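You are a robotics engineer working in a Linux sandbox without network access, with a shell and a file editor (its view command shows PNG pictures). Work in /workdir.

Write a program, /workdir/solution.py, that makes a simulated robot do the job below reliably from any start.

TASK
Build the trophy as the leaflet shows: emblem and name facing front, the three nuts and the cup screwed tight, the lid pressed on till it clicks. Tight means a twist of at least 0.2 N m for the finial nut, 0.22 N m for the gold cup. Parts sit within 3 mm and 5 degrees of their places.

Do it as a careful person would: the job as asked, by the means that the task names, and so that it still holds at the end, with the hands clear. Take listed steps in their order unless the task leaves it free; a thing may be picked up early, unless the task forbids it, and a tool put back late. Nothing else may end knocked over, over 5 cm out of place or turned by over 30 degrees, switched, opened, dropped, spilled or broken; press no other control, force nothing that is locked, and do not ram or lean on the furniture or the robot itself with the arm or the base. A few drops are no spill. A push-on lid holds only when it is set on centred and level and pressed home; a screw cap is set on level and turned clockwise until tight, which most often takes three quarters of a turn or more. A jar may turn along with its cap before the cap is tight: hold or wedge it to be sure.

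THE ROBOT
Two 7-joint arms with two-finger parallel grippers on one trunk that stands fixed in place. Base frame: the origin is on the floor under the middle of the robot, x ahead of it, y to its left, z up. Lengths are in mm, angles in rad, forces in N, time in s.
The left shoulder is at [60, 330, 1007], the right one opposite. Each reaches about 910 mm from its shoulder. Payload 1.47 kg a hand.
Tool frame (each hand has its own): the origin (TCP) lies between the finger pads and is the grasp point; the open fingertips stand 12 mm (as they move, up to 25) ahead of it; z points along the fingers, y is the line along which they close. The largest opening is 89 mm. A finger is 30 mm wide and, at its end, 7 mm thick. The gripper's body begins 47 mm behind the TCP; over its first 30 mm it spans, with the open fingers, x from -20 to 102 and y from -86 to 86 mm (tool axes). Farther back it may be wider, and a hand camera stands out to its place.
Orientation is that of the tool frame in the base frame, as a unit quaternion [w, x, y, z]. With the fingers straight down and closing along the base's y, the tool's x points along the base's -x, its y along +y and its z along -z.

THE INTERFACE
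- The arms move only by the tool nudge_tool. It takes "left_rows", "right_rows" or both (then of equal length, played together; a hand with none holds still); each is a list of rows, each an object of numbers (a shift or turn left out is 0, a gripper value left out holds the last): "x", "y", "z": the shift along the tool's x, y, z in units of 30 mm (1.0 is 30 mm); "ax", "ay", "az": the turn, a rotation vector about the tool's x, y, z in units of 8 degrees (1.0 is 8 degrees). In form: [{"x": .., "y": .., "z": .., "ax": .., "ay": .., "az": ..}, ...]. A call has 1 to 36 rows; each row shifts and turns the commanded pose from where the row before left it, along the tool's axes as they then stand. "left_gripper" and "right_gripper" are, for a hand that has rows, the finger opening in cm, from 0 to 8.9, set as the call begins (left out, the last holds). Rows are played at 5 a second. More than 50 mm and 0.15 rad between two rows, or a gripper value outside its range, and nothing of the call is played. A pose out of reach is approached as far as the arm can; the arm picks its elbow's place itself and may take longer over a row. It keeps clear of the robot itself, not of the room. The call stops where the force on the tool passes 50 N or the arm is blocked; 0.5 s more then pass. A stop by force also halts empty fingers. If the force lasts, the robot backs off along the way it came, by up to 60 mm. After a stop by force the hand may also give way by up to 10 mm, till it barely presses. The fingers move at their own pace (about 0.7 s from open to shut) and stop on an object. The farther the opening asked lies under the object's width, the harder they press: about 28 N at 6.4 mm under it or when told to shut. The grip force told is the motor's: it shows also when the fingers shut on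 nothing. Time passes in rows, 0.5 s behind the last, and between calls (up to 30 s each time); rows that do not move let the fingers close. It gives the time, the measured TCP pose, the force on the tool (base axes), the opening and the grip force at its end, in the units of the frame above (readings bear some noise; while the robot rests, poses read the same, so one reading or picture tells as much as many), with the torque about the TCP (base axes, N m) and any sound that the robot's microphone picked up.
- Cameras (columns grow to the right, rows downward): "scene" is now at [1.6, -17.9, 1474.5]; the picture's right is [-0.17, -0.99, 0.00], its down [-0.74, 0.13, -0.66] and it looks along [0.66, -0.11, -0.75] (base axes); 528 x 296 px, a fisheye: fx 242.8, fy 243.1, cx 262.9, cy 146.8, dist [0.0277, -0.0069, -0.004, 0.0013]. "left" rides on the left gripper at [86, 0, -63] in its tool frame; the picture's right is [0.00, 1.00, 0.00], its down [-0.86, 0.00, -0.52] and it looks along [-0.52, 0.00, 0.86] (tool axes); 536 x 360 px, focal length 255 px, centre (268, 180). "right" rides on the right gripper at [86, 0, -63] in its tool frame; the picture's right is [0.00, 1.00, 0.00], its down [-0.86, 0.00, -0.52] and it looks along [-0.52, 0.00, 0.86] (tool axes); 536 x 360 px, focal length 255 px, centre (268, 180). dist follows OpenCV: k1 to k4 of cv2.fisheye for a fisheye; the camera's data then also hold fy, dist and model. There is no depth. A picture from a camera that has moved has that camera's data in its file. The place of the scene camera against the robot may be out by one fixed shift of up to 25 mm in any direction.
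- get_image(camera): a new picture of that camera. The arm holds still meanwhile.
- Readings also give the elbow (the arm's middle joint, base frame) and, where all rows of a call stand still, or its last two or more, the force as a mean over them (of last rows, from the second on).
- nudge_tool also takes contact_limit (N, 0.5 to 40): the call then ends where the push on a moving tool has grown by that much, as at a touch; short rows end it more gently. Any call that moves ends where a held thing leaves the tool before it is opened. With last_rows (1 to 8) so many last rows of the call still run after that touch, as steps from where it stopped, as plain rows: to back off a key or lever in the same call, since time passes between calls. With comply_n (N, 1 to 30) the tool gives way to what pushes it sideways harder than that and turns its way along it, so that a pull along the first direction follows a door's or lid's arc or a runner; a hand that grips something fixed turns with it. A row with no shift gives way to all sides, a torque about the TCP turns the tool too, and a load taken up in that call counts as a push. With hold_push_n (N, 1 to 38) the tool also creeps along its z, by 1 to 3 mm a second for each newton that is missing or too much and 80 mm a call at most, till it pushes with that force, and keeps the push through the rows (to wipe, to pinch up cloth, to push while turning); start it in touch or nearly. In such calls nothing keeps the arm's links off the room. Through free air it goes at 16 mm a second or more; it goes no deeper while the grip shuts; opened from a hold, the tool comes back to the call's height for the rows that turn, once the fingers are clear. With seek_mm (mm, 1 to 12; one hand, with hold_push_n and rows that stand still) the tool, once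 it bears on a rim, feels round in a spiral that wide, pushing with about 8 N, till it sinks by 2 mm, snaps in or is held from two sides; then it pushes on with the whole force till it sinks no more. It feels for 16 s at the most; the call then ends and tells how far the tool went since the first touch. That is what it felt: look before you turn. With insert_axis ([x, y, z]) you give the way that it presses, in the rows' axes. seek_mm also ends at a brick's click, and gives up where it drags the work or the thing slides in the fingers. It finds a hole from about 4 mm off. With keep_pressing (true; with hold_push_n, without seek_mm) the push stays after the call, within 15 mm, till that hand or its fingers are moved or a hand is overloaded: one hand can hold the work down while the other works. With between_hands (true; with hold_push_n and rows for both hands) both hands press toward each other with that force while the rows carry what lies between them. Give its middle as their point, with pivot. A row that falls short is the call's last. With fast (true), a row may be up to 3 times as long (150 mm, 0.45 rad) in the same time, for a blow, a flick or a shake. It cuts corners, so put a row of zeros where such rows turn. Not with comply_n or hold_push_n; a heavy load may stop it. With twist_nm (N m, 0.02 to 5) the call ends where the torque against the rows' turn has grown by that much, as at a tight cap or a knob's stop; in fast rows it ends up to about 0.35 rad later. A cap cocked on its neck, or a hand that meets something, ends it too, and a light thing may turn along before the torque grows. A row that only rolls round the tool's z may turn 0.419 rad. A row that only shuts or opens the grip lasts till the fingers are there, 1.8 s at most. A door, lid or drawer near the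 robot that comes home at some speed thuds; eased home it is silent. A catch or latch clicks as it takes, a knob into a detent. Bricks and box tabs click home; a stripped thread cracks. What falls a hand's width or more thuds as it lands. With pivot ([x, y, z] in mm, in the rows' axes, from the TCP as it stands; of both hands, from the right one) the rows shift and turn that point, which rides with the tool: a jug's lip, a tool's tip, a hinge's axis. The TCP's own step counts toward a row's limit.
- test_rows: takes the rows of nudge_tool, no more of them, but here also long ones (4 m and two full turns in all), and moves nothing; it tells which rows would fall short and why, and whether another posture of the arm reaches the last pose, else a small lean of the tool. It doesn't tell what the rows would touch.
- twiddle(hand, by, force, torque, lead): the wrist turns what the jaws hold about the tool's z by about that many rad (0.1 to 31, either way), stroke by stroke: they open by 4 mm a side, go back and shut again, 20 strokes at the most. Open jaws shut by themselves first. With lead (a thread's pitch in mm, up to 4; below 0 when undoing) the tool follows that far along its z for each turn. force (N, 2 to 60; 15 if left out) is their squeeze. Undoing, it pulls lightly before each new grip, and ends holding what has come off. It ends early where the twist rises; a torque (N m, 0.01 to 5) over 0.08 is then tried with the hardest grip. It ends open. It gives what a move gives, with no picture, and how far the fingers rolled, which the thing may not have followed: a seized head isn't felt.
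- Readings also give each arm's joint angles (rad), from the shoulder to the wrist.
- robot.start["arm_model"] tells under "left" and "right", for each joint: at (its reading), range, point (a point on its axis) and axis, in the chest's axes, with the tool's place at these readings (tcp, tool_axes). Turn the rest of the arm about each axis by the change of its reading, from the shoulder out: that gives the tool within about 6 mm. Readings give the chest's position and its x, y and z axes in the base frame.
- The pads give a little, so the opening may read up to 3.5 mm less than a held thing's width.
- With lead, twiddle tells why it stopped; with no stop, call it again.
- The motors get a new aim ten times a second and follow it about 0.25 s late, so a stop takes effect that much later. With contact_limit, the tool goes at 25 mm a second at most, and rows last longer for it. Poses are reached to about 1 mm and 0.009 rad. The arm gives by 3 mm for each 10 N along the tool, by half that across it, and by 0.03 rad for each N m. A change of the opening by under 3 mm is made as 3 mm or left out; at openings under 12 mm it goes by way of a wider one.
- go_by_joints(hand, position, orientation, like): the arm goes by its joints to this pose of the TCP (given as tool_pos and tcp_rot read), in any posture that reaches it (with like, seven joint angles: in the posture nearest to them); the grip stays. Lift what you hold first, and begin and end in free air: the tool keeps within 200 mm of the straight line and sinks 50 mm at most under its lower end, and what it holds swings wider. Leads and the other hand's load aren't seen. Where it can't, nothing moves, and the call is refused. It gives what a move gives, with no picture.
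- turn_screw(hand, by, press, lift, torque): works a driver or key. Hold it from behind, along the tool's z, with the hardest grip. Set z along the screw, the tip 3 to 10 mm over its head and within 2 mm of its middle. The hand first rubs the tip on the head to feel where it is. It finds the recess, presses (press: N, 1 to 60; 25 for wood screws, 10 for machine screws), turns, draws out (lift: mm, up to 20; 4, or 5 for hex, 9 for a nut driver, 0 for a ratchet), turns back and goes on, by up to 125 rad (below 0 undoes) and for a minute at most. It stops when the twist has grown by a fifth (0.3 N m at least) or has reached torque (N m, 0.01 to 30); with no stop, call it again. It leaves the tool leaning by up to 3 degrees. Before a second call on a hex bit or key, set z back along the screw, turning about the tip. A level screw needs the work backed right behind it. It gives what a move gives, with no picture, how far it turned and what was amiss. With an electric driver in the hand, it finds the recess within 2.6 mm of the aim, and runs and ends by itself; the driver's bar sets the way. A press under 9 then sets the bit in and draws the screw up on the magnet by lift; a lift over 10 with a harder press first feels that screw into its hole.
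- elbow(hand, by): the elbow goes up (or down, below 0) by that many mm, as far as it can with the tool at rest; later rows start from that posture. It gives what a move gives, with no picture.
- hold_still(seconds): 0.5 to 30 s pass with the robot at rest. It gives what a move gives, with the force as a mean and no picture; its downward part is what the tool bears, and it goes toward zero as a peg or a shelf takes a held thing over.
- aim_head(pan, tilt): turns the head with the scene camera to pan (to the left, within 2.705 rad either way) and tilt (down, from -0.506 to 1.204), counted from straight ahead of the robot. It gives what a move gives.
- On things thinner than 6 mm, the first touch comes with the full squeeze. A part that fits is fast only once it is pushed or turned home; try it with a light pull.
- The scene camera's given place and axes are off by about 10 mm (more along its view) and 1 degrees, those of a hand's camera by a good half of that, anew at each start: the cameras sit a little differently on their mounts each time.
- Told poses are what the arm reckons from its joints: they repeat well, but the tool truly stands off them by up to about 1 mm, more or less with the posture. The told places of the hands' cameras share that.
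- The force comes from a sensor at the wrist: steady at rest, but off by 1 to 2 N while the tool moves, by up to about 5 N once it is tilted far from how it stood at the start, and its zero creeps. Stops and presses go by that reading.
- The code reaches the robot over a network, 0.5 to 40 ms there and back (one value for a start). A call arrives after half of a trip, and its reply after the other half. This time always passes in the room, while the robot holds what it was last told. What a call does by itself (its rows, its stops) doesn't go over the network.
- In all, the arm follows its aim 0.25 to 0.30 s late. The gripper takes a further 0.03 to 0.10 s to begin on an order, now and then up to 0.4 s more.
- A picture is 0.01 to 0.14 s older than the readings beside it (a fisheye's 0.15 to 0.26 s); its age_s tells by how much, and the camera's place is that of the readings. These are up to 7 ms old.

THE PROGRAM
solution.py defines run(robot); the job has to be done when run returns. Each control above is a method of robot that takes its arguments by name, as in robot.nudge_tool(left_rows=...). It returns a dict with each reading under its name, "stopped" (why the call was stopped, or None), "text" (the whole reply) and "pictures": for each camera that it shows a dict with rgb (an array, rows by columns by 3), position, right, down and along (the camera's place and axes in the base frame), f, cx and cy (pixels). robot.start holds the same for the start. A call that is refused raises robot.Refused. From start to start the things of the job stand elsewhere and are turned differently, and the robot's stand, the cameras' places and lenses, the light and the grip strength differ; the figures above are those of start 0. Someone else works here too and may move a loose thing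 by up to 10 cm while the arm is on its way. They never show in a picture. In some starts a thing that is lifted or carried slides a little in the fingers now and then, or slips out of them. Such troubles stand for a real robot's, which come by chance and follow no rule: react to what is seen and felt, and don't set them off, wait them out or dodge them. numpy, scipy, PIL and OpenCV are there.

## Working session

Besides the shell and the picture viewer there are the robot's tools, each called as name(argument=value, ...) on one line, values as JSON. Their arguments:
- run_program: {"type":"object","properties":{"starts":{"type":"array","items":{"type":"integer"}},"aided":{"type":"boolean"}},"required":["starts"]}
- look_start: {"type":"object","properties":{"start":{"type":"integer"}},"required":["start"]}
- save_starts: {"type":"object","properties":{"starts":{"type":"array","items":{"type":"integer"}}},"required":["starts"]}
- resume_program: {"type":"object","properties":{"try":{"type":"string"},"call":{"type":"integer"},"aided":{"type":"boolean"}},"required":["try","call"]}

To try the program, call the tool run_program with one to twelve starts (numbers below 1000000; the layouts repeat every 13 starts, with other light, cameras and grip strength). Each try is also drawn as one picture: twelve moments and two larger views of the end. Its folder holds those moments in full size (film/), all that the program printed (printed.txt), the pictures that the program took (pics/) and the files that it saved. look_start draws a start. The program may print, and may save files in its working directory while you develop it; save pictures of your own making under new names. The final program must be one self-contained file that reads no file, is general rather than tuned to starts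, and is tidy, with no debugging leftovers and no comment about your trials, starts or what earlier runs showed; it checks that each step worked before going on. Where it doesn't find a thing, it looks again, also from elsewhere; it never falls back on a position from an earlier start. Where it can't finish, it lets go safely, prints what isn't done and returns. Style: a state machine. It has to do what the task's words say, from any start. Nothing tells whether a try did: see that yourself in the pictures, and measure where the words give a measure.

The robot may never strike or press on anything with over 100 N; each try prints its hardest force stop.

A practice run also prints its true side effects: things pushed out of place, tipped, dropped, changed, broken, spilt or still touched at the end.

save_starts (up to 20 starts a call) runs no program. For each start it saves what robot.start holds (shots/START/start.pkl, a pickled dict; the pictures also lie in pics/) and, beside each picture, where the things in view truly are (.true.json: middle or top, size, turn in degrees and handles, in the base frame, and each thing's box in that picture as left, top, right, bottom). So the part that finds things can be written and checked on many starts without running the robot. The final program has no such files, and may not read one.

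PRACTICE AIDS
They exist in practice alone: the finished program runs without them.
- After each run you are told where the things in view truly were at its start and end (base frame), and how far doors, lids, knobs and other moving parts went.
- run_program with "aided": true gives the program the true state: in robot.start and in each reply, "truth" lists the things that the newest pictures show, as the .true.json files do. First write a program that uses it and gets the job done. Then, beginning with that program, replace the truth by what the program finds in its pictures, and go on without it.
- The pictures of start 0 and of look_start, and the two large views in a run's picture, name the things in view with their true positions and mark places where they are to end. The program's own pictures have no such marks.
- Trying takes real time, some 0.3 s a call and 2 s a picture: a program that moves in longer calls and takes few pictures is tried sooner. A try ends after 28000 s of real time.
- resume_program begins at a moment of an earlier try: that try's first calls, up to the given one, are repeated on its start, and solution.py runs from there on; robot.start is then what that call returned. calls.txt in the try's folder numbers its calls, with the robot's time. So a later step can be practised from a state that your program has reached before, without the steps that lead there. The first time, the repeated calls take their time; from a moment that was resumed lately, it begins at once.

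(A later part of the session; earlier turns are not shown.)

```bash
cd /workdir && wc -l src/*.py && cat src/f_job.py
```

```text
    99 src/a_geom.py
   107 src/b_parts.py
   518 src/c_vision.py
   228 src/d_arm.py
   524 src/e_plan.py
   587 src/f_job.py
  2063 total


# ---------------------------------------------------------------- the job

# Views for the left hand, as (place, azimuth, tilt); the right hand takes their mirror images.
SURVEY = [((720, 400, 1010), 5, 31), ((720, 140, 1010), -15, 25), ((640, 230, 930), -85, 12),
          ((640, 260, 930), 70, 12), ((780, 280, 930), 0, 34), ((690, 300, 930), 0, 0)]
SEARCH = [((620, 520, 960), 0, 10), ((770, 470, 950), 20, 34), ((590, 300, 960), 0, 0), ((590, 130, 950), -30, 0),
          ((760, 120, 950), -40, 34), ((580, 40, 930), -80, 10)]
HOPS = [(0, 0), (1.2, 0), (-1.2, 0), (0, 0), (0, 1.4), (0, -1.4), (1.2, 1.4), (1.2, -1.4), (-1.2, -1.4), (-1.2, 1.4),
        (2.4, 0), (-2.4, 0), (0, 3), (0, -3), (0, 4.6), (0, -4.6)]
PITCH = 1.25
CREEP = 1.2  # dragged sideways, the base lags: the pads creep along its frame
SNUG_TWIST = 0.13  # N m
CUP_TWIST = 0.27  # the task asks for 0.22
CUP_PACE = 5.5  # degrees a row; the wrist stops late, and a fast one would wrench the trophy round by its tight cup
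NUT_TWISTS = 0.3, 0.3, 0.25, 0.25, 0.22, 0.22  # it asks for 0.2; weak fingers slip on the nut before the higher ones
LID_PUSH = 44  # N
TIPPED = 11  # degrees: as far as the slot lets the name plate lean
PLATE_VIEW = Pose((-105, 0, 50), pointing(0, 42))  # the tool, from the plate's foot: to look at it,
PLATE_ENDS = Pose(30 * Z, pointing(0, 65)) @ Pose((7 - fingertip(80)) * Z)  # and to hold it by its ends
MOST_DETOURS, MOST_STROKES = 24, 16  # for one step
MOST_TOUCHES = 4  # to the finished trophy


class Builder:
    """The state machine: each state does one piece of the job, checks it, and returns the next state."""

    def __init__(self, robot):
        self.robot, self.bench = robot, Bench()
        self.arms = Arm(robot, 'left'), Arm(robot, 'right')
        self.arm = self.arms[0]  # the one at work; the other one rests
        self.plan = None
        self.fastened = False  # the part that has been left at its seat needs nothing more
        self.located_by = None  # the arm whose camera last placed the base
        self.fresh = False  # nothing has been moved since the last survey
        self.plate_lean = None
        self.detours = self.searches = self.strokes = 0

    def run(self):
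        state = self.ready
        while state:
            try:
                state = state()
            except (Trouble, self.robot.Refused) as trouble:
                print('Setback:', trouble)
                self.detours += 1
                if isinstance(trouble, Slip):
                    state = self.lose
                else:
                    state = self.recover if self.detours <= MOST_DETOURS else self.give_up

    # ------------------------------------------------------------ moving and looking

    def use(self, arm):
        if arm is not self.arm:
            self.travel(self.arm.rest)
            self.arm = arm
        return arm

    def travel(self, goal, opening=None):
        arm = self.arm
        if arm.contorted and not arm.load:
            self.straighten()
        rise, rest = self.bench.route(arm, goal, opening or arm.opening)
        if opening and rise:
            arm.follow(rise)
            rise = []
        arm.follow(rise + rest, opening)

    def straighten(self):
        """Takes the arm up high and into its usual posture."""
        arm = self.arm
        high = Pose((*arm.aim.p[:2], self.bench.table + 380), arm.aim.R)
        arm.play([arm.within_reach(pose) for pose in arm.line(high, 25)])
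        arm.go_by_joints(arm.rest.shifted(100 * Z))

    def look_from(self, pose):
        """A picture from this pose, or from as near above it as there is room."""
        obstacles = self.bench.obstacles()
        poses = (self.arm.within_reach(pose.shifted(lift * Z)) for lift in range(0, 300, 15))
        self.travel(next((p for p in poses if clearance(p, 89, obstacles) > 20), self.arm.rest), 89)
        return self.arm.look()

    def locate(self):
        """Places the base anew, by a look from above it. Returns that view."""
        arm, bench = self.arm, self.bench
        base, *parts = bench.trophy + bench.on_seat
        top = max(thing.skin[:, 2].max() for thing in [base] + parts)
        guide = next((part for part in parts if part.shape is DECK), base)
        covers = bench.solids(part for part in parts if part is not guide and part.middle[2] > guide.pose.p[2])
        for aside in 0, -50, 50:
            view = self.look_from(Pose((*base.pose.p[:2], top + 60), pointing(arm.radial(base.pose.p) + aside, 17)))
            trial = Thing(guide.shape, guide.pose)
            (share, seen), = fit([view], [trial], [freedom(x=5, y=5, rz=4 * (guide is base))], (10, 6, 3, 2), covers)
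            if share > 0.45 and seen > 40:
                break
        else:
            raise Trouble(f'the {guide.shape.name} is not where it was')
        if guide is base:
            base.pose = trial.pose
        else:
            shift = (trial.pose.p - base.pose.p) * (1, 1, 0)
            bench.deck_shift = shift / max(flat(shift), 1)
            base.pose = base.pose.shifted(shift - bench.deck_shift)
        self.located_by = arm
        return view

    def look_at_seat(self):
        """Places the base anew. Returns that view, and the part at its seat, turned as the view shows it."""
        view = self.locate()
        part, = self.bench.on_seat
        if part.shape is CUP:
            blinds = {view: view.hidden()}
            part = max(all_ways_round(part, 5), key=lambda cup: coverage(cup, blinds))
        return view, part

    def seek(self, spot):
        """Takes a close look at a spot from three sides; says whether one of the missing things is there."""
        bench = self.bench
        arm = self.use(min(self.arms, key=lambda a: flat(spot - a.shoulder) - 60 * (a is self.arm)))
        axes = [pointing(arm.radial(spot) + aside, tilt) for aside, tilt in ((-115, 0), (0, 8), (115, 0))]
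        if azimuth_of(arm.aim) > arm.radial(spot):
            axes.reverse()
        views = [self.look_from(Pose(spot - R @ (-13, 0, 100), R)) for R in axes]
        least = 0.55 if spot[0] < bench.depth(spot[1]) else 0.7  # the leaflet bears pictures of the parts
        thing = examine(views, spot, bench.lacking(), bench.known, bench.table, least)
        found = thing is not None and bench.add(thing)
        if not found:
            bench.dead_ends.append(spot)
        return found

    def check_zone(self, view, zone):
        if not self.fresh and strays(view, zone, self.bench.solids()):
            raise Trouble('something has been put in the way')

    def check_hold(self):
        """Looks whether a tall part has swung round in the fingers, and if so, takes over how it sits now."""
        arm, seen = self.arm, self.arm.held
        if seen.shape.height > 30 and seen.shape not in (DECK, LID):
            (share, _), = fit([arm.look()], [seen], [freedom(x=3, z=3, ry=4, axes=arm.pose.R)], spans=(10, 6, 3, 2))
            if share > 0.7 and np.linalg.norm(rotvec(seen.pose.R.T @ arm.held.pose.R)) > math.radians(5):
                arm.load.pose = arm.pose.inverse @ seen.pose
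                return False
        return True

    def above_place(self):
        arm = self.arm
        return (arm.pose @ (arm.load.pose if arm.load else self.plan.hold)).p[2] - self.plan.place.p[2]

    def over_place(self, height):
        """The tool's pose that holds the part at this height above its place."""
        return (self.plan.place @ self.arm.load.pose.inverse).shifted(height * Z)

    def find_slot(self, entry, drop):
        """Lets the held part down into a slot; where it meets the rim, it tries again a little to the side."""
        arm, rim = self.arm, entry
        for offset in HOPS:
            arm.settle(self.over_place(rim + 4).shifted(self.plan.place.R @ (*offset, 0)), within=0.4)
            arm.lower(rim + 4 - drop + 2 * (not drop), 4, 1)
            if self.above_place() < rim - 3.5:
                return True
            rim = max(rim, self.above_place())
            arm.nudge(4 * Z)
        return False

    def withstands_pull(self):
        """Pulls lightly on the gripped part; says whether it is fast."""
        arm, height = self.arm, self.arm.pose.p[2]
        arm.nudge(7 * Z)
        fast = arm.pose.p[2] < height + 1.5
        if fast:
            arm.nudge(-5.5 * Z)
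        return fast

    def wind_nut(self):
        """Turns a nut by as much as the wrist can roll; says whether it is still loose."""
        arm, width = self.arm, self.plan.grip.width
        least, most = arm.azimuths(arm.aim.p)
        arm.spin(most - 4 - azimuth_of(arm.aim), grip=width + 8)
        stroke = azimuth_of(arm.aim) - least - 2
        return arm.spin(-stroke, stroke / 360 * PITCH, width - 20, twist_nm=SNUG_TWIST)

    def wind_cup(self):
        """Turns the cup by up to half a turn; says whether it is still loose."""
        arm, grip, start = self.arm, self.plan.grip, self.arm.aim
        end = arm.azimuths(start.p)[1] - 195
        if azimuth_of(start) < end + 10:  # the fingers go back over its handles
            back = [Pose(start.p + 22 * Z, turn(Z, angle) @ start.R) for angle in np.linspace(0, 180, 9)]
            arm.play([start] * 3 + back, grip.width + grip.play)
            if arm.lower(22 + PITCH / 2, 5, 6):
                raise Trouble('the fingers do not get down beside the cup')
        return arm.spin(end - azimuth_of(arm.aim), 0, grip.width - 20, CUP_PACE, twist_nm=SNUG_TWIST)

    def twist_cup(self):
        """Turns the cup further by short jerks; says whether it got tight.

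        The thread may snag short of its seat. A jerk takes it past that, and only a twist that the cup keeps up while
        it is turned slowly over its last few degrees once more counts as tight.
        """
        arm, width = self.arm, self.plan.grip.width
        arm.set_grip(width + 8)
        zero = arm.moment[2]
        arm.set_grip(width - 20)

        def twist_after(degrees):
            arm.spin(-degrees)
            return arm.moment[2] - zero

        for _ in range(4):
            arm.spin(7)
            if min(map(twist_after, (3.6, 1.2, 1.2))) >= CUP_TWIST:
                return True
            arm.spin(13)
            arm.spin(-23)
        return False

    def twist_nut(self):
        """Turns a nut further with the hardest grip; says whether it got tight."""
        for twist in NUT_TWISTS:
            self.arm.twiddle(by=0.9, force=25, torque=twist, lead=PITCH)
            if 'torque asked for' in self.arm.stopped:
                if twist == NUT_TWISTS[-1]:  # and as much more as the fingers carry
                    self.arm.twiddle(by=0.5, force=25, torque=NUT_TWISTS[0], lead=PITCH)
                return True
        return False

    def let_go(self, opening, lift):
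        arm = self.arm
        if arm.load:
            self.bench.last_held[arm.load.shape], arm.load = arm.held.pose, None
        arm.set_grip(opening)
        arm.move(arm.within_reach(arm.aim.shifted(lift * Z)))

    # ------------------------------------------------------------ states: finding out what to do

    def ready(self):
        for arm in self.arms:
            arm.go_by_joints(arm.rest)
        return self.take_stock

    def take_stock(self):
        """Looks over the table with both hands' cameras, and from more places while something is missing."""
        bench, views = self.bench, []
        for stations in SURVEY, SEARCH:
            for arm in sorted(self.arms, key=lambda a: a is not self.arm):
                self.use(arm)
                views += [self.look_from(Pose((x, y * arm.side, z), pointing(azimuth * arm.side, tilt)))
                          for (x, y, z), azimuth, tilt in stations]
                if not arm.mount.known:
                    own = [view for view in views if view.mount is arm.mount]
                    bench.table = calibrate(own, bench.table) or bench.table
            if all(arm.mount.known for arm in self.arms):
                bench.review(views)
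            if bench.base and bench.lacking():
                spots = clues(views, bench.known, bench.resting_places())
                for spot in sorted(spots, key=lambda s: sum(flat(s - other) < 20 for other in bench.dead_ends))[:4]:
                    if bench.lacking() and all(flat(spot - thing.middle) > 15 for thing in bench.fallen()):
                        self.seek(spot)
            if not bench.lacking():
                break
        if bench.base is None:
            raise Trouble('the base is not to be seen')
        self.fresh, self.located_by = True, None
        return self.inspect

    def inspect(self):
        """Looks at the trophy; a step counts as done when its part is seen at its seat."""
        bench, step = self.bench, self.bench.step
        bench.seated = bench.seated and step.shape in bench.missing()
        if bench.seated:
            view, part = self.look_at_seat()
            if not shows([view], part, least=1.15 - 0.15 * self.fastened):
                if not self.fresh:
                    raise Trouble(f'the {step.name} is not to be seen at its seat')
                bench.seated = self.fastened
        if bench.seated and not self.fastened and step.finish in ('screw', 'press'):
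            return self.regrip
        if bench.seated:
            print('Fitted:', step.name)
            bench.fitted.append(step)
            self.detours = self.searches = 0
        bench.seated = self.fastened = False
        return self.check_plate if bench.complete else self.choose

    def choose(self):
        """Decides what comes next: to stand up what has fallen, make room, bring the base near, or fit a part."""
        bench, arms, step = self.bench, self.arms, self.bench.step
        bench.passing = []
        if self.detours > MOST_DETOURS:
            return self.give_up
        for thing in bench.fallen():
            self.plan = plan_righting(bench, arms, thing) or plan_freeing(bench, arms, thing)
            if self.plan:
                return self.fetch
        if not bench.base_placed:
            self.plan = plan_shift(bench, arms, bench.in_the_way())
            return self.fetch if self.plan else self.drag
        spares = [thing for thing in bench.spares(step.shape) if thing not in bench.fallen()]
        wedged = [thing for thing in bench.fallen() if thing.bottom > bench.table + SLAB_TOP - 1]
        if wedged or not spares:
            self.searches += 1
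            if self.searches > 3:
                print(f'A {wedged[0].shape.name} lies on the trophy where the fingers cannot get at it.' if wedged
                      else f'The {step.name} is not to be found, or cannot be taken where it lies.')
                return self.give_up
            return self.take_stock
        self.plan = (plan_step(bench, arms, step, spares) or plan_shift(bench, arms, spares)
                     or plan_righting(bench, arms, spares[0]) or plan_freeing(bench, arms, spares[0]))
        if not self.plan:
            raise Trouble(f'there is no way to take the {step.name}')
        if self.plan.step and self.located_by is not self.use(self.plan.arm):
            self.locate()
        return self.fetch

    # ------------------------------------------------------------ states: handling

    def drag(self):
        """Draws the base to the work place by the frame of its slot."""
        arm, bench = self.use(self.arms[1]), self.bench
        self.check_zone(self.locate(), bench.sweep())
        base = bench.base
        tool = base.pose @ Pose((SLOT_X, 0, SLAB_TOP + 1 + fingertip(15)), pointing(-90))
        self.travel(tool.shifted(25 * Z), 32)
        if not shows([arm.look()], base):
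            raise Trouble('the base has been moved')
        tool = base.pose @ Pose((SLOT_X, 0, SLAB_TOP + 1 + fingertip(15)), pointing(-90))
        arm.move(tool.shifted(20 * Z))
        arm.lower(20, 6, 4)
        if arm.pose.p[2] > tool.p[2] + 3:
            raise Trouble('the fingers met something above the slot')
        arm.set_grip(5)
        if abs(arm.opening - 14) > 4:
            raise Trouble('the fingers missed the slot')
        hold = arm.pose.inverse @ base.pose
        goal = upright(base.pose.p + (WORK - base.pose.p) * (1, CREEP, 0)) @ hold.inverse
        self.fresh = False
        if arm.play(arm.line(goal, 6)):
            for _ in range(2):
                arm.nudge(np.clip(goal.p - arm.pose.p, -6, 6) * (1, 1, 0))
        arm.nudge(arm.pose.p - arm.aim.p)
        moved = arm.pose @ hold
        base.pose = upright(base.pose.p + (moved.p - base.pose.p) * (1, 1 / CREEP, 0), moved.yaw)
        self.let_go(32, 25)
        self.detours += 1
        bench.drags += 1
        self.locate()
        return self.choose

    def fetch(self):
        """Takes the planned thing off the table."""
        plan, bench = self.plan, self.bench
        arm, thing, grip = self.use(plan.arm), plan.thing, plan.grip
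        self.travel(plan.tool.shifted(PICK_HOVER * Z), grip.opening)
        view = arm.look()
        if not bench.confirm([view], thing):
            raise Trouble(f'the {thing.shape.name} is not where it was')
        self.check_zone(view, bench.zone(thing.middle, thing.shape.radius + 45))
        tool, self.fresh = plan.tool, False
        arm.move(tool.shifted(40 * Z))
        arm.lower(arm.pose.p[2] - tool.p[2], 5, 5)
        if arm.pose.p[2] > tool.p[2] + 3:
            raise Trouble(f'the fingers met something on their way down to the {thing.shape.name}')
        arm.set_grip(grip.width - 8)
        if abs(arm.opening - grip.width) > 2.8:
            raise Trouble(f'the fingers missed the {thing.shape.name}')
        hold = arm.pose.inverse @ plan.part
        hold = Pose((hold.p[0], plan.hold.p[1], hold.p[2]), plan.hold.R if grip.square else hold.R)
        arm.take(Thing(thing.shape, hold))
        bench.forget(thing)
        arm.move(arm.aim.shifted(40 * Z))
        return self.offer if plan.step else self.set_down

    def set_down(self):
        """Puts the held part on the table, and looks how it has come to rest."""
        arm = self.arm
        self.detours += 1
        self.travel(self.over_place(PICK_HOVER))
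        self.check_hold()
        arm.move(self.over_place(25))
        if not arm.lower(35, 4, 3) or self.above_place() > 12:
            raise Trouble(f'the {arm.load.shape.name} did not come to rest')
        thing, = self.bench.passing = [arm.held]
        self.let_go(self.plan.grip.opening, PICK_HOVER)
        if not self.seek(thing.middle):
            raise Trouble(f'the {thing.shape.name} is not where it was set down')
        return self.choose

    def offer(self):
        """Brings the held part over its seat."""
        plan, step = self.plan, self.plan.step
        plan.place = self.bench.seat(step, min(step.yaws, key=lambda yaw: abs(wrap(
            yaw + self.bench.base.pose.yaw - plan.place.yaw))))
        self.travel(self.over_place(step.entry + SEAT_HOVER))
        if not self.check_hold():
            raise Trouble(f'the {step.name} has slid in the fingers')
        self.arm.settle(self.over_place(step.entry + 8))
        finishes = {'slot': self.slot_in, 'slide': self.slide_on, 'screw': self.start_thread, 'press': self.press}
        return finishes[step.finish]

    def leave_on_seat(self):
        step, grip = self.plan.step, self.plan.grip
        self.bench.seated = self.fastened = True
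        self.let_go(grip.width + grip.play, step.entry + SEAT_HOVER - self.above_place())
        return self.inspect

    def slot_in(self):
        step = self.plan.step
        if not self.find_slot(step.entry, step.drop):
            raise Trouble(f'the {step.name} does not go into its slot')
        return self.leave_on_seat

    def slide_on(self):
        """Lets the part down over its rod, feeling for the way where it meets the rod's end."""
        arm, step = self.arm, self.plan.step
        if arm.lower(16, 5, 1.5):
            arm.play([arm.aim], hold_push_n=8, seek_mm=4, insert_axis=(arm.aim.R.T @ -Z).tolist())
        if self.above_place() > step.entry - 5:
            raise Trouble(f'the {step.name} does not go on')
        for _ in range(4):
            before = self.above_place()
            if before < step.drop + 2:
                break
            arm.nudge(0.3 * arm.force * (1, 1, 0) + 1.5 * Z)
            arm.lower(before - step.drop + 1.5 + 2 * (not step.drop), 6, 3)
            if self.above_place() > before - 1:
                break
        return self.leave_on_seat

    def start_thread(self):
        """Sets the part on its thread and turns it till a light pull shows that the thread has taken."""
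        arm, step = self.arm, self.plan.step
        for offset in [(0, 0)] + [2.2 * turn(Z, angle)[:2, 0] for angle in (0, 180, 90, 270)]:
            if flat(offset):
                arm.settle(self.over_place(step.entry + 8).shifted((*offset, 0)))
            arm.lower(17, 4, 1)
            arm.nudge(-1.5 * Z)
            stroke = min(azimuth_of(arm.aim) - arm.azimuths(arm.aim.p)[0], 280)
            arm.spin(-stroke, stroke / 360 * PITCH)
            if self.withstands_pull():
                arm.load, self.bench.seated, self.strokes = None, True, 0
                return self.wind
            arm.spin(stroke)
        raise Trouble(f'the thread of the {step.name} does not take')

    def wind(self):
        """Gives the part one stroke down its thread; once the twist rises, it is to be tightened."""
        step = self.plan.step
        self.strokes += 1
        if self.strokes > MOST_STROKES:
            raise Trouble(f'the {step.name} does not get tight')
        return self.wind if (self.wind_cup() if step.shape is CUP else self.wind_nut()) else self.tighten

    def tighten(self):
        """Turns the part on till the wrist feels the twist that is asked for, and checks that it is down."""
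        step, grip = self.plan.step, self.plan.grip
        if not (self.twist_cup() if step.shape is CUP else self.twist_nut()):
            return self.wind
        height = self.above_place()
        self.let_go(grip.width + grip.play, step.entry + SEAT_HOVER)
        if height > 4:
            raise Trouble(f'the {step.name} has stuck above its seat')
        self.fastened = True
        return self.inspect

    def press(self):
        """Sets the lid on and presses it straight down till it clicks."""
        arm = self.arm
        weight = arm.force * 1
        arm.lower(17, 5, 1)
        touch = arm.aim
        while not self.fastened and arm.force[2] - weight[2] < LID_PUSH and touch.p[2] - arm.aim.p[2] < 45:
            arm.nudge(0.3 * (arm.force - weight) * (1, 1, 0) - 4 * Z)
            self.fastened = 'snap' in arm.text or 'click' in arm.text
        arm.play(arm.line(Pose((*touch.p[:2], arm.pose.p[2]), touch.R), 12))
        if not self.fastened:
            raise Trouble('the lid does not click')
        return self.leave_on_seat

    def regrip(self):
        """Takes hold again of a part that sits at its seat and is not yet fastened; a loose one is set on anew."""
        plan, bench = self.plan, self.bench
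        arm, grip = self.use(plan.arm), plan.grip
        _, part = self.look_at_seat()
        azimuth = wrap(part.pose.yaw + 90 - 30, 180) + 30 if part.shape is CUP else -120
        tool = arm.within_reach(grip.tool(part.pose.shifted(2 * Z), azimuth, 0))
        if part.shape is LID:
            tool = (plan.place @ plan.hold.inverse).shifted(2 * Z)
        self.travel(tool.shifted(20 * Z), grip.width + grip.play)
        self.fresh = False
        if arm.lower(20, 5, 4):
            raise Trouble(f'the fingers do not get down beside the {plan.step.name}')
        arm.set_grip(grip.width - 8)
        bench.seated = abs(arm.opening - grip.width) < 4
        if not bench.seated:
            raise Trouble(f'the {plan.step.name} is not at its seat')
        if self.withstands_pull():
            self.strokes = 0
            return self.leave_on_seat if part.shape is LID else self.wind
        arm.take(Thing(part.shape, plan.hold))
        bench.seated = False
        raise Trouble(f'the {plan.step.name} lay loose on its seat')

    # ------------------------------------------------------------ states: mending and ending

    def check_plate(self):
        """Looks whether a jolt has tipped the name plate in its slot."""
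        arm = self.use(self.arms[1])
        if self.located_by is not arm:
            self.locate()
        seat = self.bench.seat(STEPS[0])
        if flat(arm.aim.p - seat(PLATE_VIEW.p)) > 10:
            self.travel(seat @ PLATE_VIEW, 89)
        arm.move(seat @ PLATE_VIEW)  # the wrist bends further here than it may in travel
        self.plate_lean = lean_in_slot(arm.look(), seat)
        if abs(self.plate_lean) < TIPPED / 2:
            return self.park
        self.detours += 1
        return self.right_plate if self.detours <= MOST_TOUCHES else self.give_up

    def right_plate(self):
        """Takes the name plate by its ends, from under the deck's edge, and rocks it upright on its foot."""
        arm, seat = self.arm, self.bench.seat(STEPS[0])
        tool = seat @ Pose(R=turn(Y, math.copysign(TIPPED, self.plate_lean))) @ PLATE_ENDS
        arm.settle(tool @ Pose(-35 * Z))
        if arm.play(arm.line(tool, 4), contact_limit=5):
            arm.set_grip(76)
            arm.move(seat @ PLATE_ENDS)
        return self.back_off

    def back_off(self):
        """Opens the hand and, if it is under the deck's edge, draws it out."""
        arm = self.arm
        arm.set_grip(89)
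        if tilt_of(arm.aim.R) > tilt_of(PLATE_VIEW.R) + 6:
            arm.follow([arm.aim @ Pose(-35 * Z), self.bench.seat(STEPS[0]) @ PLATE_VIEW])
        return self.check_plate

    def lose(self):
        """Opens the hand that a part has slipped from. Just over its seat, the part may have dropped onto that."""
        plan = self.plan
        self.bench.seated = bool(plan.step) and flat(self.arm.held.pose.p - plan.place.p) < 15
        self.let_go(plan.grip.width + plan.grip.play, 10)
        return self.take_stock

    def recover(self):
        """Takes a held part back to where it was; with empty hands, looks at everything anew."""
        arm, bench, plan = self.arm, self.bench, self.plan
        if bench.complete:
            return self.back_off if self.detours <= MOST_TOUCHES else self.give_up
        if plan:
            bench.failures.append(plan.stance)
        if arm.load:
            if flat(arm.held.pose.p - plan.place.p) < 30:
                clear = plan.step.entry + SEAT_HOVER if plan.step else PICK_HOVER
                arm.move(arm.aim.shifted(max(clear - self.above_place(), 0) * Z))
            if arm.contorted:
                self.straighten()
            tried = flat(plan.place.p - plan.part.p) < 1
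            plan.place = tried and spot_for(bench, self.arms, plan) or plan.part
            plan.step, self.located_by = None, None
            return self.set_down
        arm.set_grip(max(arm.opening + 10, plan.grip.width + plan.grip.play if plan else 0))
        if plan:
            bench.doubt(plan.thing)
        return self.take_stock

    def park(self):
        self.travel(self.arm.rest)
        print('The trophy is built.')

    def give_up(self):
        """Lets go where nothing falls far, and tells what is left."""
        arm = self.arm
        left = [step.name for step in STEPS[len(self.bench.fitted):]]
        print('Not done:', ', '.join(left) or 'making sure that the name plate stands upright')
        try:
            if arm.load:
                arm.lower(arm.held.pose.p[2] - self.bench.table + 5, 4, 5)
                self.let_go(arm.opening + 12, PICK_HOVER)
            self.travel(arm.rest)
        except (Trouble, self.robot.Refused) as trouble:
            print('The hand stays where it is:', trouble)


def run(robot):
    Builder(robot).run()
```

```bash
cd /workdir && cat src/d_arm.py && cat my/build.sh && cat my/dev.py && cat my/xh.py && cat my/x135.py
```

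```text
# ---------------------------------------------------------------- the arms

class Trouble(Exception):
    """A step went wrong, in a way that a fresh look and another try may mend."""


class Slip(Trouble):
    """The held part has left the fingers."""


def pointing(azimuth, tilt=0):
    """Tool axes: fingers down, the camera toward the azimuth, the fingertips swung toward it by the tilt."""
    return turn(Z, azimuth) @ turn(Y, -tilt) @ np.diag([1.0, -1, -1])


def azimuth_of(pose):
    return wrap(bearing(pose.R[:, 1]) + 90)


def tilt_of(R):
    return math.degrees(math.atan2(R[2, 0], -R[2, 2]))


def between(a, b, share):
    """A pose on the way from a to b; the wrist never rolls through the back, where its joint ends."""
    first, last = azimuth_of(a), azimuth_of(b)
    A, B = turn(Z, -first) @ a.R, turn(Z, -last) @ b.R
    rest = A @ Rotation.from_rotvec(share * rotvec(A.T @ B)).as_matrix()
    return Pose(a.p + share * (b.p - a.p), turn(Z, first + share * (last - first)) @ rest)


def hand_boxes(opening):
    """The hand as boxes in the tool's frame (middles, half sizes); y counts as its absolute value."""
    half, tip = opening / 2, fingertip(opening)
    spans = np.array([[(-16, 16), (half, half + 8), (tip - 15, tip)],
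                      [(-16, 16), (half, half + 14), (tip - 38, tip - 15)],
                      [(-16, 16), (half, half + 26), (tip - 52, tip - 38)],
                      [(-16, 16), (half, half + 38), (tip - 60, tip - 52)],
                      [(-15, 15), (half, half + 44), (tip - 66, tip - 60)],
                      [(-15, 15), (half, half + 50), (tip - 100, tip - 66)],
                      [(-20, 20), (-53, 53), (-77, -47)],
                      [(20, 106), (-16, 16), (-100, -47)],
                      [(-56, -40), (-30, 30), (-130, -88)],
                      [(-40, 40), (-53, 53), (-300, -77)]])
    return spans.mean(2), np.diff(spans, axis=2)[..., 0] / 2


def clearance(tool, opening, points):
    """The least distance from the hand to the points."""
    local = tool.inverse(points)
    local = local[(abs(local[:, :2]) < 135).all(1) & (local[:, 2] < 55)]
    local[:, 1] = abs(local[:, 1])
    middles, halves = hand_boxes(opening)
    beyond = abs(local[:, None] - middles) - halves
    distances = np.linalg.norm(np.maximum(beyond, 0), axis=2) + np.minimum(beyond.max(2), 0)
    return distances.min(initial=25)


def underhang(R, opening):
    """How far the hand, with these axes, reaches below its TCP; behind the fingertips, with some to spare."""
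    middles, halves = hand_boxes(opening)
    lows = middles[:, 0] * R[2, 0] + middles[:, 2] * R[2, 2] - middles[:, 1] * abs(R[2, 1]) - halves @ abs(R[2])
    return -min(lows[0], lows[2:].min() - 4)


class Arm:
    """One arm: its readings, the pose it was last told, its camera and what it holds."""

    POSTURE = [0, 0.2, 0, 1.7, 0, 1.2, 0]
    UPPER, FORE, SPAN = 297.6, 351.2, 638  # the two long links, and the most that the wrist gets from the shoulder
    PACE = 23.5  # degrees: the most that the wrist rolls in a row

    def __init__(self, robot, name):
        self.robot, self.name, self.side = robot, name, 1 if name == 'left' else -1
        self.shoulder = np.array([60, 330 * self.side, 1007])
        self.rest = Pose((590, 520 * self.side, 1020), pointing(0))
        self.mount = Mount()
        self.load = None  # the held thing, with its pose in the tool's frame
        self.gripped = 0  # the opening on it
        self.read(robot.start)
        self.aim = self.pose

    def read(self, reply):
        w, x, y, z = reply[self.name + '_tcp_rot']
        self.pose = Pose(reply[self.name + '_tool_pos'], Rotation.from_quat([x, y, z, w]).as_matrix())
        self.opening, self.joints = reply[self.name + '_width'], reply[self.name + '_joint angles']
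        self.force, self.moment = np.array(reply[self.name + '_force']), np.array(reply[self.name + '_moment'])
        self.stopped, self.text = reply['stopped'] or '', reply['text']

    def look(self):
        return View(self.robot.get_image(camera=self.name)['pictures'][self.name], self.mount, self.pose, self.opening)

    def take(self, load):
        self.load, self.gripped = load, self.opening

    @property
    def held(self):
        return Thing(self.load.shape, self.pose @ self.load.pose)

    @property
    def contorted(self):
        return abs(self.joints[2]) > 1.1 or abs(self.joints[4]) > 2 or self.joints[5] < 0.05

    def wrist(self, pose):
        """Where the wrist stands from the shoulder, for a pose of the tool."""
        along, out = pose.R[:, 2], (pose.p - self.shoulder) * (1, 1, 0)
        across = out - (out @ along) * along
        return pose.p - 246.6 * along - 76 * across / np.linalg.norm(across) - self.shoulder

    def room(self, pose, opening, points):
        """The least distance from the hand or the wrist to the points."""
        to_wrist = np.linalg.norm(points - self.shoulder - self.wrist(pose), axis=1).min()
        return min(clearance(pose, opening, points), to_wrist - 75)

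    def radial(self, point):
        return bearing(point - self.shoulder)

    def azimuths(self, point):
        """The least and the greatest azimuth to which the wrist rolls at a point."""
        return max(self.radial(point) - 148, -167), min(self.radial(point) + 148, 167)

    def underside(self, pose):
        """The direction, square to the forearm, in which the wrist usually bends."""
        wrist = self.wrist(pose)
        span = np.linalg.norm(wrist)
        drop = math.acos(np.clip((self.FORE ** 2 + span ** 2 - self.UPPER ** 2) / (2 * self.FORE * span), -1, 1))
        drop += math.radians(12.75) - math.atan2(wrist[2], flat(wrist))
        return -math.sin(drop) * wrist * (1, 1, 0) / flat(wrist) - math.cos(drop) * Z

    def spare_bend(self, pose):
        """By how many degrees the wrist stays clear of the straight line, where it would flip."""
        return math.degrees(math.asin(np.clip(pose.R[:, 2] @ self.underside(pose), -1, 1))) - 8

    def slack(self, pose):
        """How far (mm) a pose lies inside the arm's reach."""
        least, most = self.azimuths(pose.p)
        if not least <= azimuth_of(pose) <= most:
            return -1
        return min(self.SPAN - np.linalg.norm(self.wrist(pose)), 3 * self.spare_bend(pose))

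    def within_reach(self, pose):
        """The pose, bent down and drawn toward the shoulder as far as it has to be."""
        for _ in range(2):
            axis = np.cross(pose.R[:, 2], self.underside(pose))
            pose = Pose(pose.p, turn(axis / np.linalg.norm(axis), max(-self.spare_bend(pose), 0)) @ pose.R)
        wrist = self.wrist(pose)
        excess = flat(wrist) - math.sqrt(max(self.SPAN ** 2 - wrist[2] ** 2, 0))
        return pose.shifted(-max(excess, 0) * wrist * (1, 1, 0) / flat(wrist))

    def play(self, poses, grip=None, **options):
        """Plays one row for each pose; says whether all were played."""
        if grip is not None:
            options[self.name + '_gripper'] = float(np.clip(grip, 0, 89)) / 10
        for first in range(0, len(poses), 36):
            rows = []
            for pose in poses[first:first + 36]:
                step = self.aim.inverse @ pose
                values = (*step.p / 30, *rotvec(step.R) / math.radians(8))
                rows.append(dict(zip(('x', 'y', 'z', 'ax', 'ay', 'az'), map(float, values))))
                self.aim = pose
            self.read(self.robot.nudge_tool(**{self.name + '_rows': rows}, **options))
            if "on the row's line" in self.stopped:
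                self.aim = Pose((*self.aim.p[:2], self.pose.p[2]), self.aim.R)
            elif self.stopped or 'hold_push_n' in options or 'out of reach' in self.text:
                self.aim = self.pose
            if self.load and abs(self.opening - self.gripped) > 3.5:
                raise Slip(f'the {self.load.shape.name} left the fingers')
            if self.stopped:
                return False
        return True

    def line(self, goal, step, start=None, degrees=7.5):
        """Poses from the start to the goal, at most a step (mm) and so many degrees apart."""
        start = start or self.aim
        swing = abs(azimuth_of(goal) - azimuth_of(start))
        bend = math.degrees(np.linalg.norm(rotvec(between(start, goal, 0.01).R.T @ start.R))) * 100
        count = math.ceil(max(np.linalg.norm(goal.p - start.p) / step, max(swing, bend) / degrees, 1))
        return [between(start, goal, (i + 1) / count) for i in range(count)]

    def follow(self, poses, grip=None):
        """Goes through free air."""
        rows = [row for a, b in zip([self.aim] + poses, poses) for row in self.line(b, 45, a, 8.4)]
        played = self.play(rows, grip)
        off = rows[-1].inverse @ self.pose
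        if not played or np.linalg.norm(off.p) + 100 * np.linalg.norm(rotvec(off.R)) > 12:
            self.aim = self.pose
            raise Trouble(f'the {self.name} arm did not get where it was sent: {self.stopped or "out of reach"}')
        self.aim = between(self.aim, self.pose, 0.3)

    def move(self, goal, step=15):
        self.follow(self.line(goal, step))

    def settle(self, goal, within=0.6):
        """Goes to a pose nearby and takes out what the joints' friction leaves over."""
        self.move(goal, step=12)
        for _ in range(3):
            miss, skew = goal.p - self.pose.p, rotvec(goal.R @ self.pose.R.T)
            if flat(miss) < within and np.linalg.norm(skew) < 0.01:
                break
            self.play([self.aim.twisted(0.7 * miss, 0.5 * skew, self.aim.p)])

    def lower(self, by, force, step=2.5):
        """Goes straight down till it has gone so far or meets the force; says whether it met it."""
        return not self.play(self.line(self.aim.shifted(-by * Z), step), contact_limit=force)

    def nudge(self, by):
        self.play([self.aim.shifted(by)])

    def spin(self, degrees, sink=0, grip=None, pace=PACE, **options):
        """Rolls the upright hand, once its fingers are at the new opening; says whether it rolled all the way."""
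        start, shares = self.aim, np.linspace(0, 1, math.ceil(abs(degrees) / pace) + 1)[1:]
        poses = [Pose(start.p - share * sink * Z, turn(Z, share * degrees) @ start.R) for share in shares]
        return self.play([start] * (0 if grip is None else 3) + poses, grip, **options)

        self.play([self.aim], opening)

    def twiddle(self, **options):
        self.read(self.robot.twiddle(hand=self.name, **options))
        self.aim = self.pose

    def go_by_joints(self, pose):
        x, y, z, w = map(float, Rotation.from_matrix(pose.R).as_quat())
        self.read(self.robot.go_by_joints(hand=self.name, position=pose.p.tolist(), orientation=[w, x, y, z],
                                          like=self.POSTURE))
        self.aim = self.pose
#!/bin/sh
cd /workdir; cat src/a_geom.py src/b_parts.py src/c_vision.py src/d_arm.py src/e_plan.py src/f_job.py "$@" > solution.py; python3 -c "import ast;ast.parse(open('/workdir/solution.py').read())"


# ---------------------------------------------------------------- development only
import pickle, os, re, time, io
class Logged:
    def __init__(s, robot, n=0):
        s._r = robot; s.n = n; s.start = robot.start; s.Refused = robot.Refused; s.last = {k: v for k, v in robot.start.items() if k not in ('pictures', 'arm_model')}; s.f = open('log.txt', 'a'); s.truth = None
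    def note(s, *a): print(*a, file=s.f, flush=True)
    def __getattr__(s, name):
        def call(**kw):
            try: r = getattr(s._r, name)(**kw)
            except s.Refused as e: s.n += 1; s.note(s.n, 'REFUSED', name, e); raise
            s.n += 1
            if name == 'get_image':
                pic = dict(r['pictures'][kw['camera']]); s.truth = r.get('truth')
                pickle.dump((pic, s.truth, s.last), open('p%04d_%s.pkl' % (s.n, kw['camera']), 'wb')); s.note(s.n, 'picture', kw['camera'])
            elif 'left_tool_pos' in r:
                s.last = {k: v for k, v in r.items() if k != 'pictures'}
                h = kw.get('hand') or ('left' if 'left_rows' in kw else 'right')
                o = {k: (len(v) if k.endswith('rows') else v if isinstance(v, (bool, str)) else np.round(v, 2).tolist()) for k, v in kw.items() if k not in ('hand', 'orientation', 'like', 'insert_axis')}
                s.note(s.n, name[:2], h[0], ' '.join('%s=%s' % (k.replace(h + '_', '')[:5], v) for k, v in o.items()), '>', r[h + '_tool_pos'], 'F', r[h + '_force'], 'Mz', r[h + '_moment'][2], 'w', r[h + '_width'], 't', r['t'], words(r))
            return r
        return call
def words(r):
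    t = ' '.join(l for l in r['text'].split('\n') if not re.match(r'(\w+ joints allow a turn about the tool.s z of|\w+_mean force|t|left_\w+|right_\w+|left_joint angles|right_joint angles|chest \w+|head pan, tilt|truth):', l))
    t = re.sub(r"stopped in row (\d+) \(\w+ hand\): the force on the tool changed by as much as was asked; the commanded pose now lies on the row's line, as far along as the tool got", r'TOUCH\1', t)
    return t.replace('; the commanded pose is now the measured one', '')[:300]
def _known():
    k = {n: v for n, v in globals().items() if isinstance(v, (type, Shape))}
    k.update({'step%d' % i: v for i, v in enumerate(STEPS)}); k.update({'grip ' + sh.name: v for sh, v in GRIPS.items()}); k.update({'shift ' + sh.name: v for sh, v in SHIFTING_GRIPS.items()})
    return k
def dump_state(b, state):
    ids = {id(v): n for n, v in _known().items() if not isinstance(v, type) or v.__module__ == __name__}; ids[id(b.robot)] = 'robot'
    class P(pickle.Pickler):
        def persistent_id(s, o): return ids.get(id(o))
    with open('s%04d_%s.pkl' % (b.robot.n, state), 'wb') as f: P(f).dump((b.robot.n, state, b.__dict__))
def load_state(f, robot):
    k = _known(); k['robot'] = robot
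    class U(pickle.Unpickler):
        def persistent_load(s, n): return k[n]
    return U(open(f, 'rb')).load()
LOG = [None]
_fit = fit
def fit(views, things, *a, **k):
    before = [t.pose for t in things]; out = _fit(views, things, *a, **k)
    import sys; who = sys._getframe(1).f_code.co_name
    if LOG[0] and who in ('locate', 'shows', 'check_hold') and len(views) == 1:
        t = things[0]; tr = [o for o in (LOG[0].truth or []) if np.linalg.norm(np.array(o['centre']) - t.middle) < 25]
        LOG[0].note('   ', who, t.shape.name, '%.2f/%d' % out[0], 'at', t.middle.round(1), 'yaw %.1f lean %.1f' % (t.pose.yaw, t.pose.lean), 'moved', (t.pose.p - before[0].p).round(1), [(o['centre'], o['yaw'], o['tilt']) for o in tr[:1]] or '')
    return out
STATES = 'ready take_stock inspect choose drag fetch set_down offer slot_in slide_on start_thread wind tighten press regrip check_plate right_plate back_off lose recover park give_up'.split()
def desc(t): return '%s %s lean %.0f top>%.0f yaw %.0f' % (t.shape.name, t.middle.round(1), t.pose.lean, bearing(t.pose.R[:, 2]), t.pose.yaw)
def near(p, d=25): return [(o['name'], o['centre'], o['yaw'], o['tilt']) for o in (LOG[0].truth or []) if np.linalg.norm(np.array(o['centre']) - p) < d][:1] or ''
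_examine = examine
def examine(views, spot, shapes, known, table, least):
    t = _examine(views, spot, shapes, known, table, least)
    LOG[0].note('    examine', spot.round(), [s.name for s in shapes], '->', t and desc(t), near(t.middle if t else spot)); return t
def _wrap(name):
    f = getattr(Builder, name)
    def g(self):
        r = self.robot; p = self.plan
        if name in ('choose', 'recover', 'lose', 'offer', 'inspect', 'tighten', 'take_stock'): dump_state(self, name)
        if name in ('choose', 'take_stock') and (time.time() - T0 > LIMIT or r.troubles > TROUBLES): r.note('!! CAPPED'); print('CAPPED'); return None
        extra = ''
        if name == 'fetch':
            g_ = p.place @ p.hold.inverse
            extra = '%s %s | w %.1f az %.0f tilt %.0f -> %s' % (p.arm.name, desc(p.thing), p.grip.width, azimuth_of(p.tool), tilt_of(p.tool.R), p.step.name if p.step else '%s az %.0f tilt %.0f lean %.0f hold %s' % (p.place.p[:2].round(), azimuth_of(g_), tilt_of(g_.R), p.place.lean, p.hold(getattr(p.grip, 'centre', 0 * Z)).round(1)))
        if name != 'wind' or not self.strokes: r.note('==', name, '[%d]' % len(self.bench.fitted), extra, '' if name not in ('choose',) else 'real %.0f' % (time.time() - T0))
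        if name == 'choose' and HOOK: 
            alt = HOOK(self)
            if alt is not True: return alt
        try: nxt = f(self)
        except Trouble as e: r.troubles += 1; r.note('!! TROUBLE', e); raise
        if name == 'take_stock': r.note('   stock', self.bench.table, len(self.bench.loose), 'fallen', [desc(t) for t in self.bench.fallen()], 'missing', [k.name for k in self.bench.missing()])
        return nxt
    setattr(Builder, name, g)
for _n in STATES:
    if hasattr(Builder, _n): _wrap(_n)
T0 = time.time(); HOOK = None; RESUME = None; LIMIT = 7000; TROUBLES = 10
def run(robot):
    r = LOG[0] = Logged(robot); r.troubles = 0; b = Builder(r)
    if RESUME:
        r.n, name, d = load_state(RESUME, r); b.__dict__.update(d); b.bench.__dict__.setdefault('seated', d.get('seated')); b.detours = 0; b.ready = getattr(b, name)
    try: b.run()
    except Exception:
        import traceback; r.note('!! CRASH', traceback.format_exc()); raise
    r.note('END real %.0f cpu %.0f' % (time.time() - T0, time.process_time()))

def setup(robot):
    import types
    global r, b, arm
    r = LOG[0] = Logged(robot); r.troubles = 0; b = Builder(r); arm = b.arm = b.arms[1]
    b.plan = types.SimpleNamespace(step=STEPS[17], grip=GRIPS[CUP])
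def tr(tag=''):
    arm.look(); print('   ', tag, 'az %.1f' % azimuth_of(arm.pose), arm.pose.p, [(o['name'][-4:], o['centre'][2], o['yaw'], o['tilt']) for o in r.truth if o['name'] in ('trophy deck', 'gold cup', 'green collar', 'cup stem')])
def steps(n, by=-1.2, lim=0.45, **k):
    for i in range(n):
        arm.spin(by, **k); print('      ', arm.force, arm.moment, arm.opening)
        if abs(arm.moment[2]) > lim: break
def cup_off():
    arm.set_grip(78); arm.aim = Pose((634.5, -53.3, 986.4), pointing(152))
    for k in range(11):
        start = arm.aim
        arm.play([start] * 3 + [Pose(start.p + 22 * Z, turn(Z, -a) @ start.R) for a in np.linspace(0, 180, 9)], 78)
        arm.lower(22, 5, 5.5)
        arm.spin(180, -0.625, 40)
    arm.move(arm.aim.shifted(40 * Z)); arm.move(Pose((620, -330, 1030), pointing(100))); arm.move(Pose((620, -330, 830), pointing(100))); arm.lower(40, 5, 5); arm.set_grip(85); arm.move(Pose((620, -330, 1030), pointing(100)))
def nut_yaw():
    arm.look(); o = [o for o in r.truth if o['name'] == 'finial nut' and flat(np.array(o['centre']) - arm.pose.p) < 8]
    return o[0]['yaw'] if o else None
def curve(n, by, lim=9):
    out = []
    for i in range(n):
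        arm.spin(by); out.append(int(round(arm.moment[2] * 100)))
        if abs(arm.moment[2]) > lim: break
    return out
def to_nut(x, y, az=0):
    arm.set_grip(40); arm.move(Pose((*arm.aim.p[:2], 960), arm.aim.R)); arm.move(Pose((x, y, 960), pointing(az))); arm.settle(Pose((x, y, 898.5), pointing(az)))
def yaws():
    arm.look(); return [(o['name'][-3:], int(o['yaw'])) for o in r.truth if o['name'] in ('gold cup', 'trophy deck', 'green collar')]
def hop(by):
    start = arm.aim
    arm.play([start] * 3 + [Pose(start.p + 22 * Z, turn(Z, a) @ start.R) for a in np.linspace(0, by, 9)], 78)
    arm.lower(22, 5, 5.5)
def run(robot):
    import types
    setup(robot); rng = np.random.default_rng(1)
    for k in range(12):
        arm.set_grip(68.8); arm.nudge((np.array([634.5, -53.3, 986.5]) + rng.normal(0, 0.5, 3) - arm.aim.p))
        if azimuth_of(arm.aim) > 70: hop(-180)
        arm.spin(rng.uniform(150, 185) if azimuth_of(arm.aim) < -20 else 165 - azimuth_of(arm.aim), 0, 40)
        b.strokes = 0; n1 = r.n
        while b.wind() == b.wind: pass
        while not b.twist_cup():
            while b.wind() == b.wind: pass
        print('cup', k, r.n - n1, yaws(), round(azimuth_of(arm.aim)), arm.pose.p)
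    arm.set_grip(78)
```

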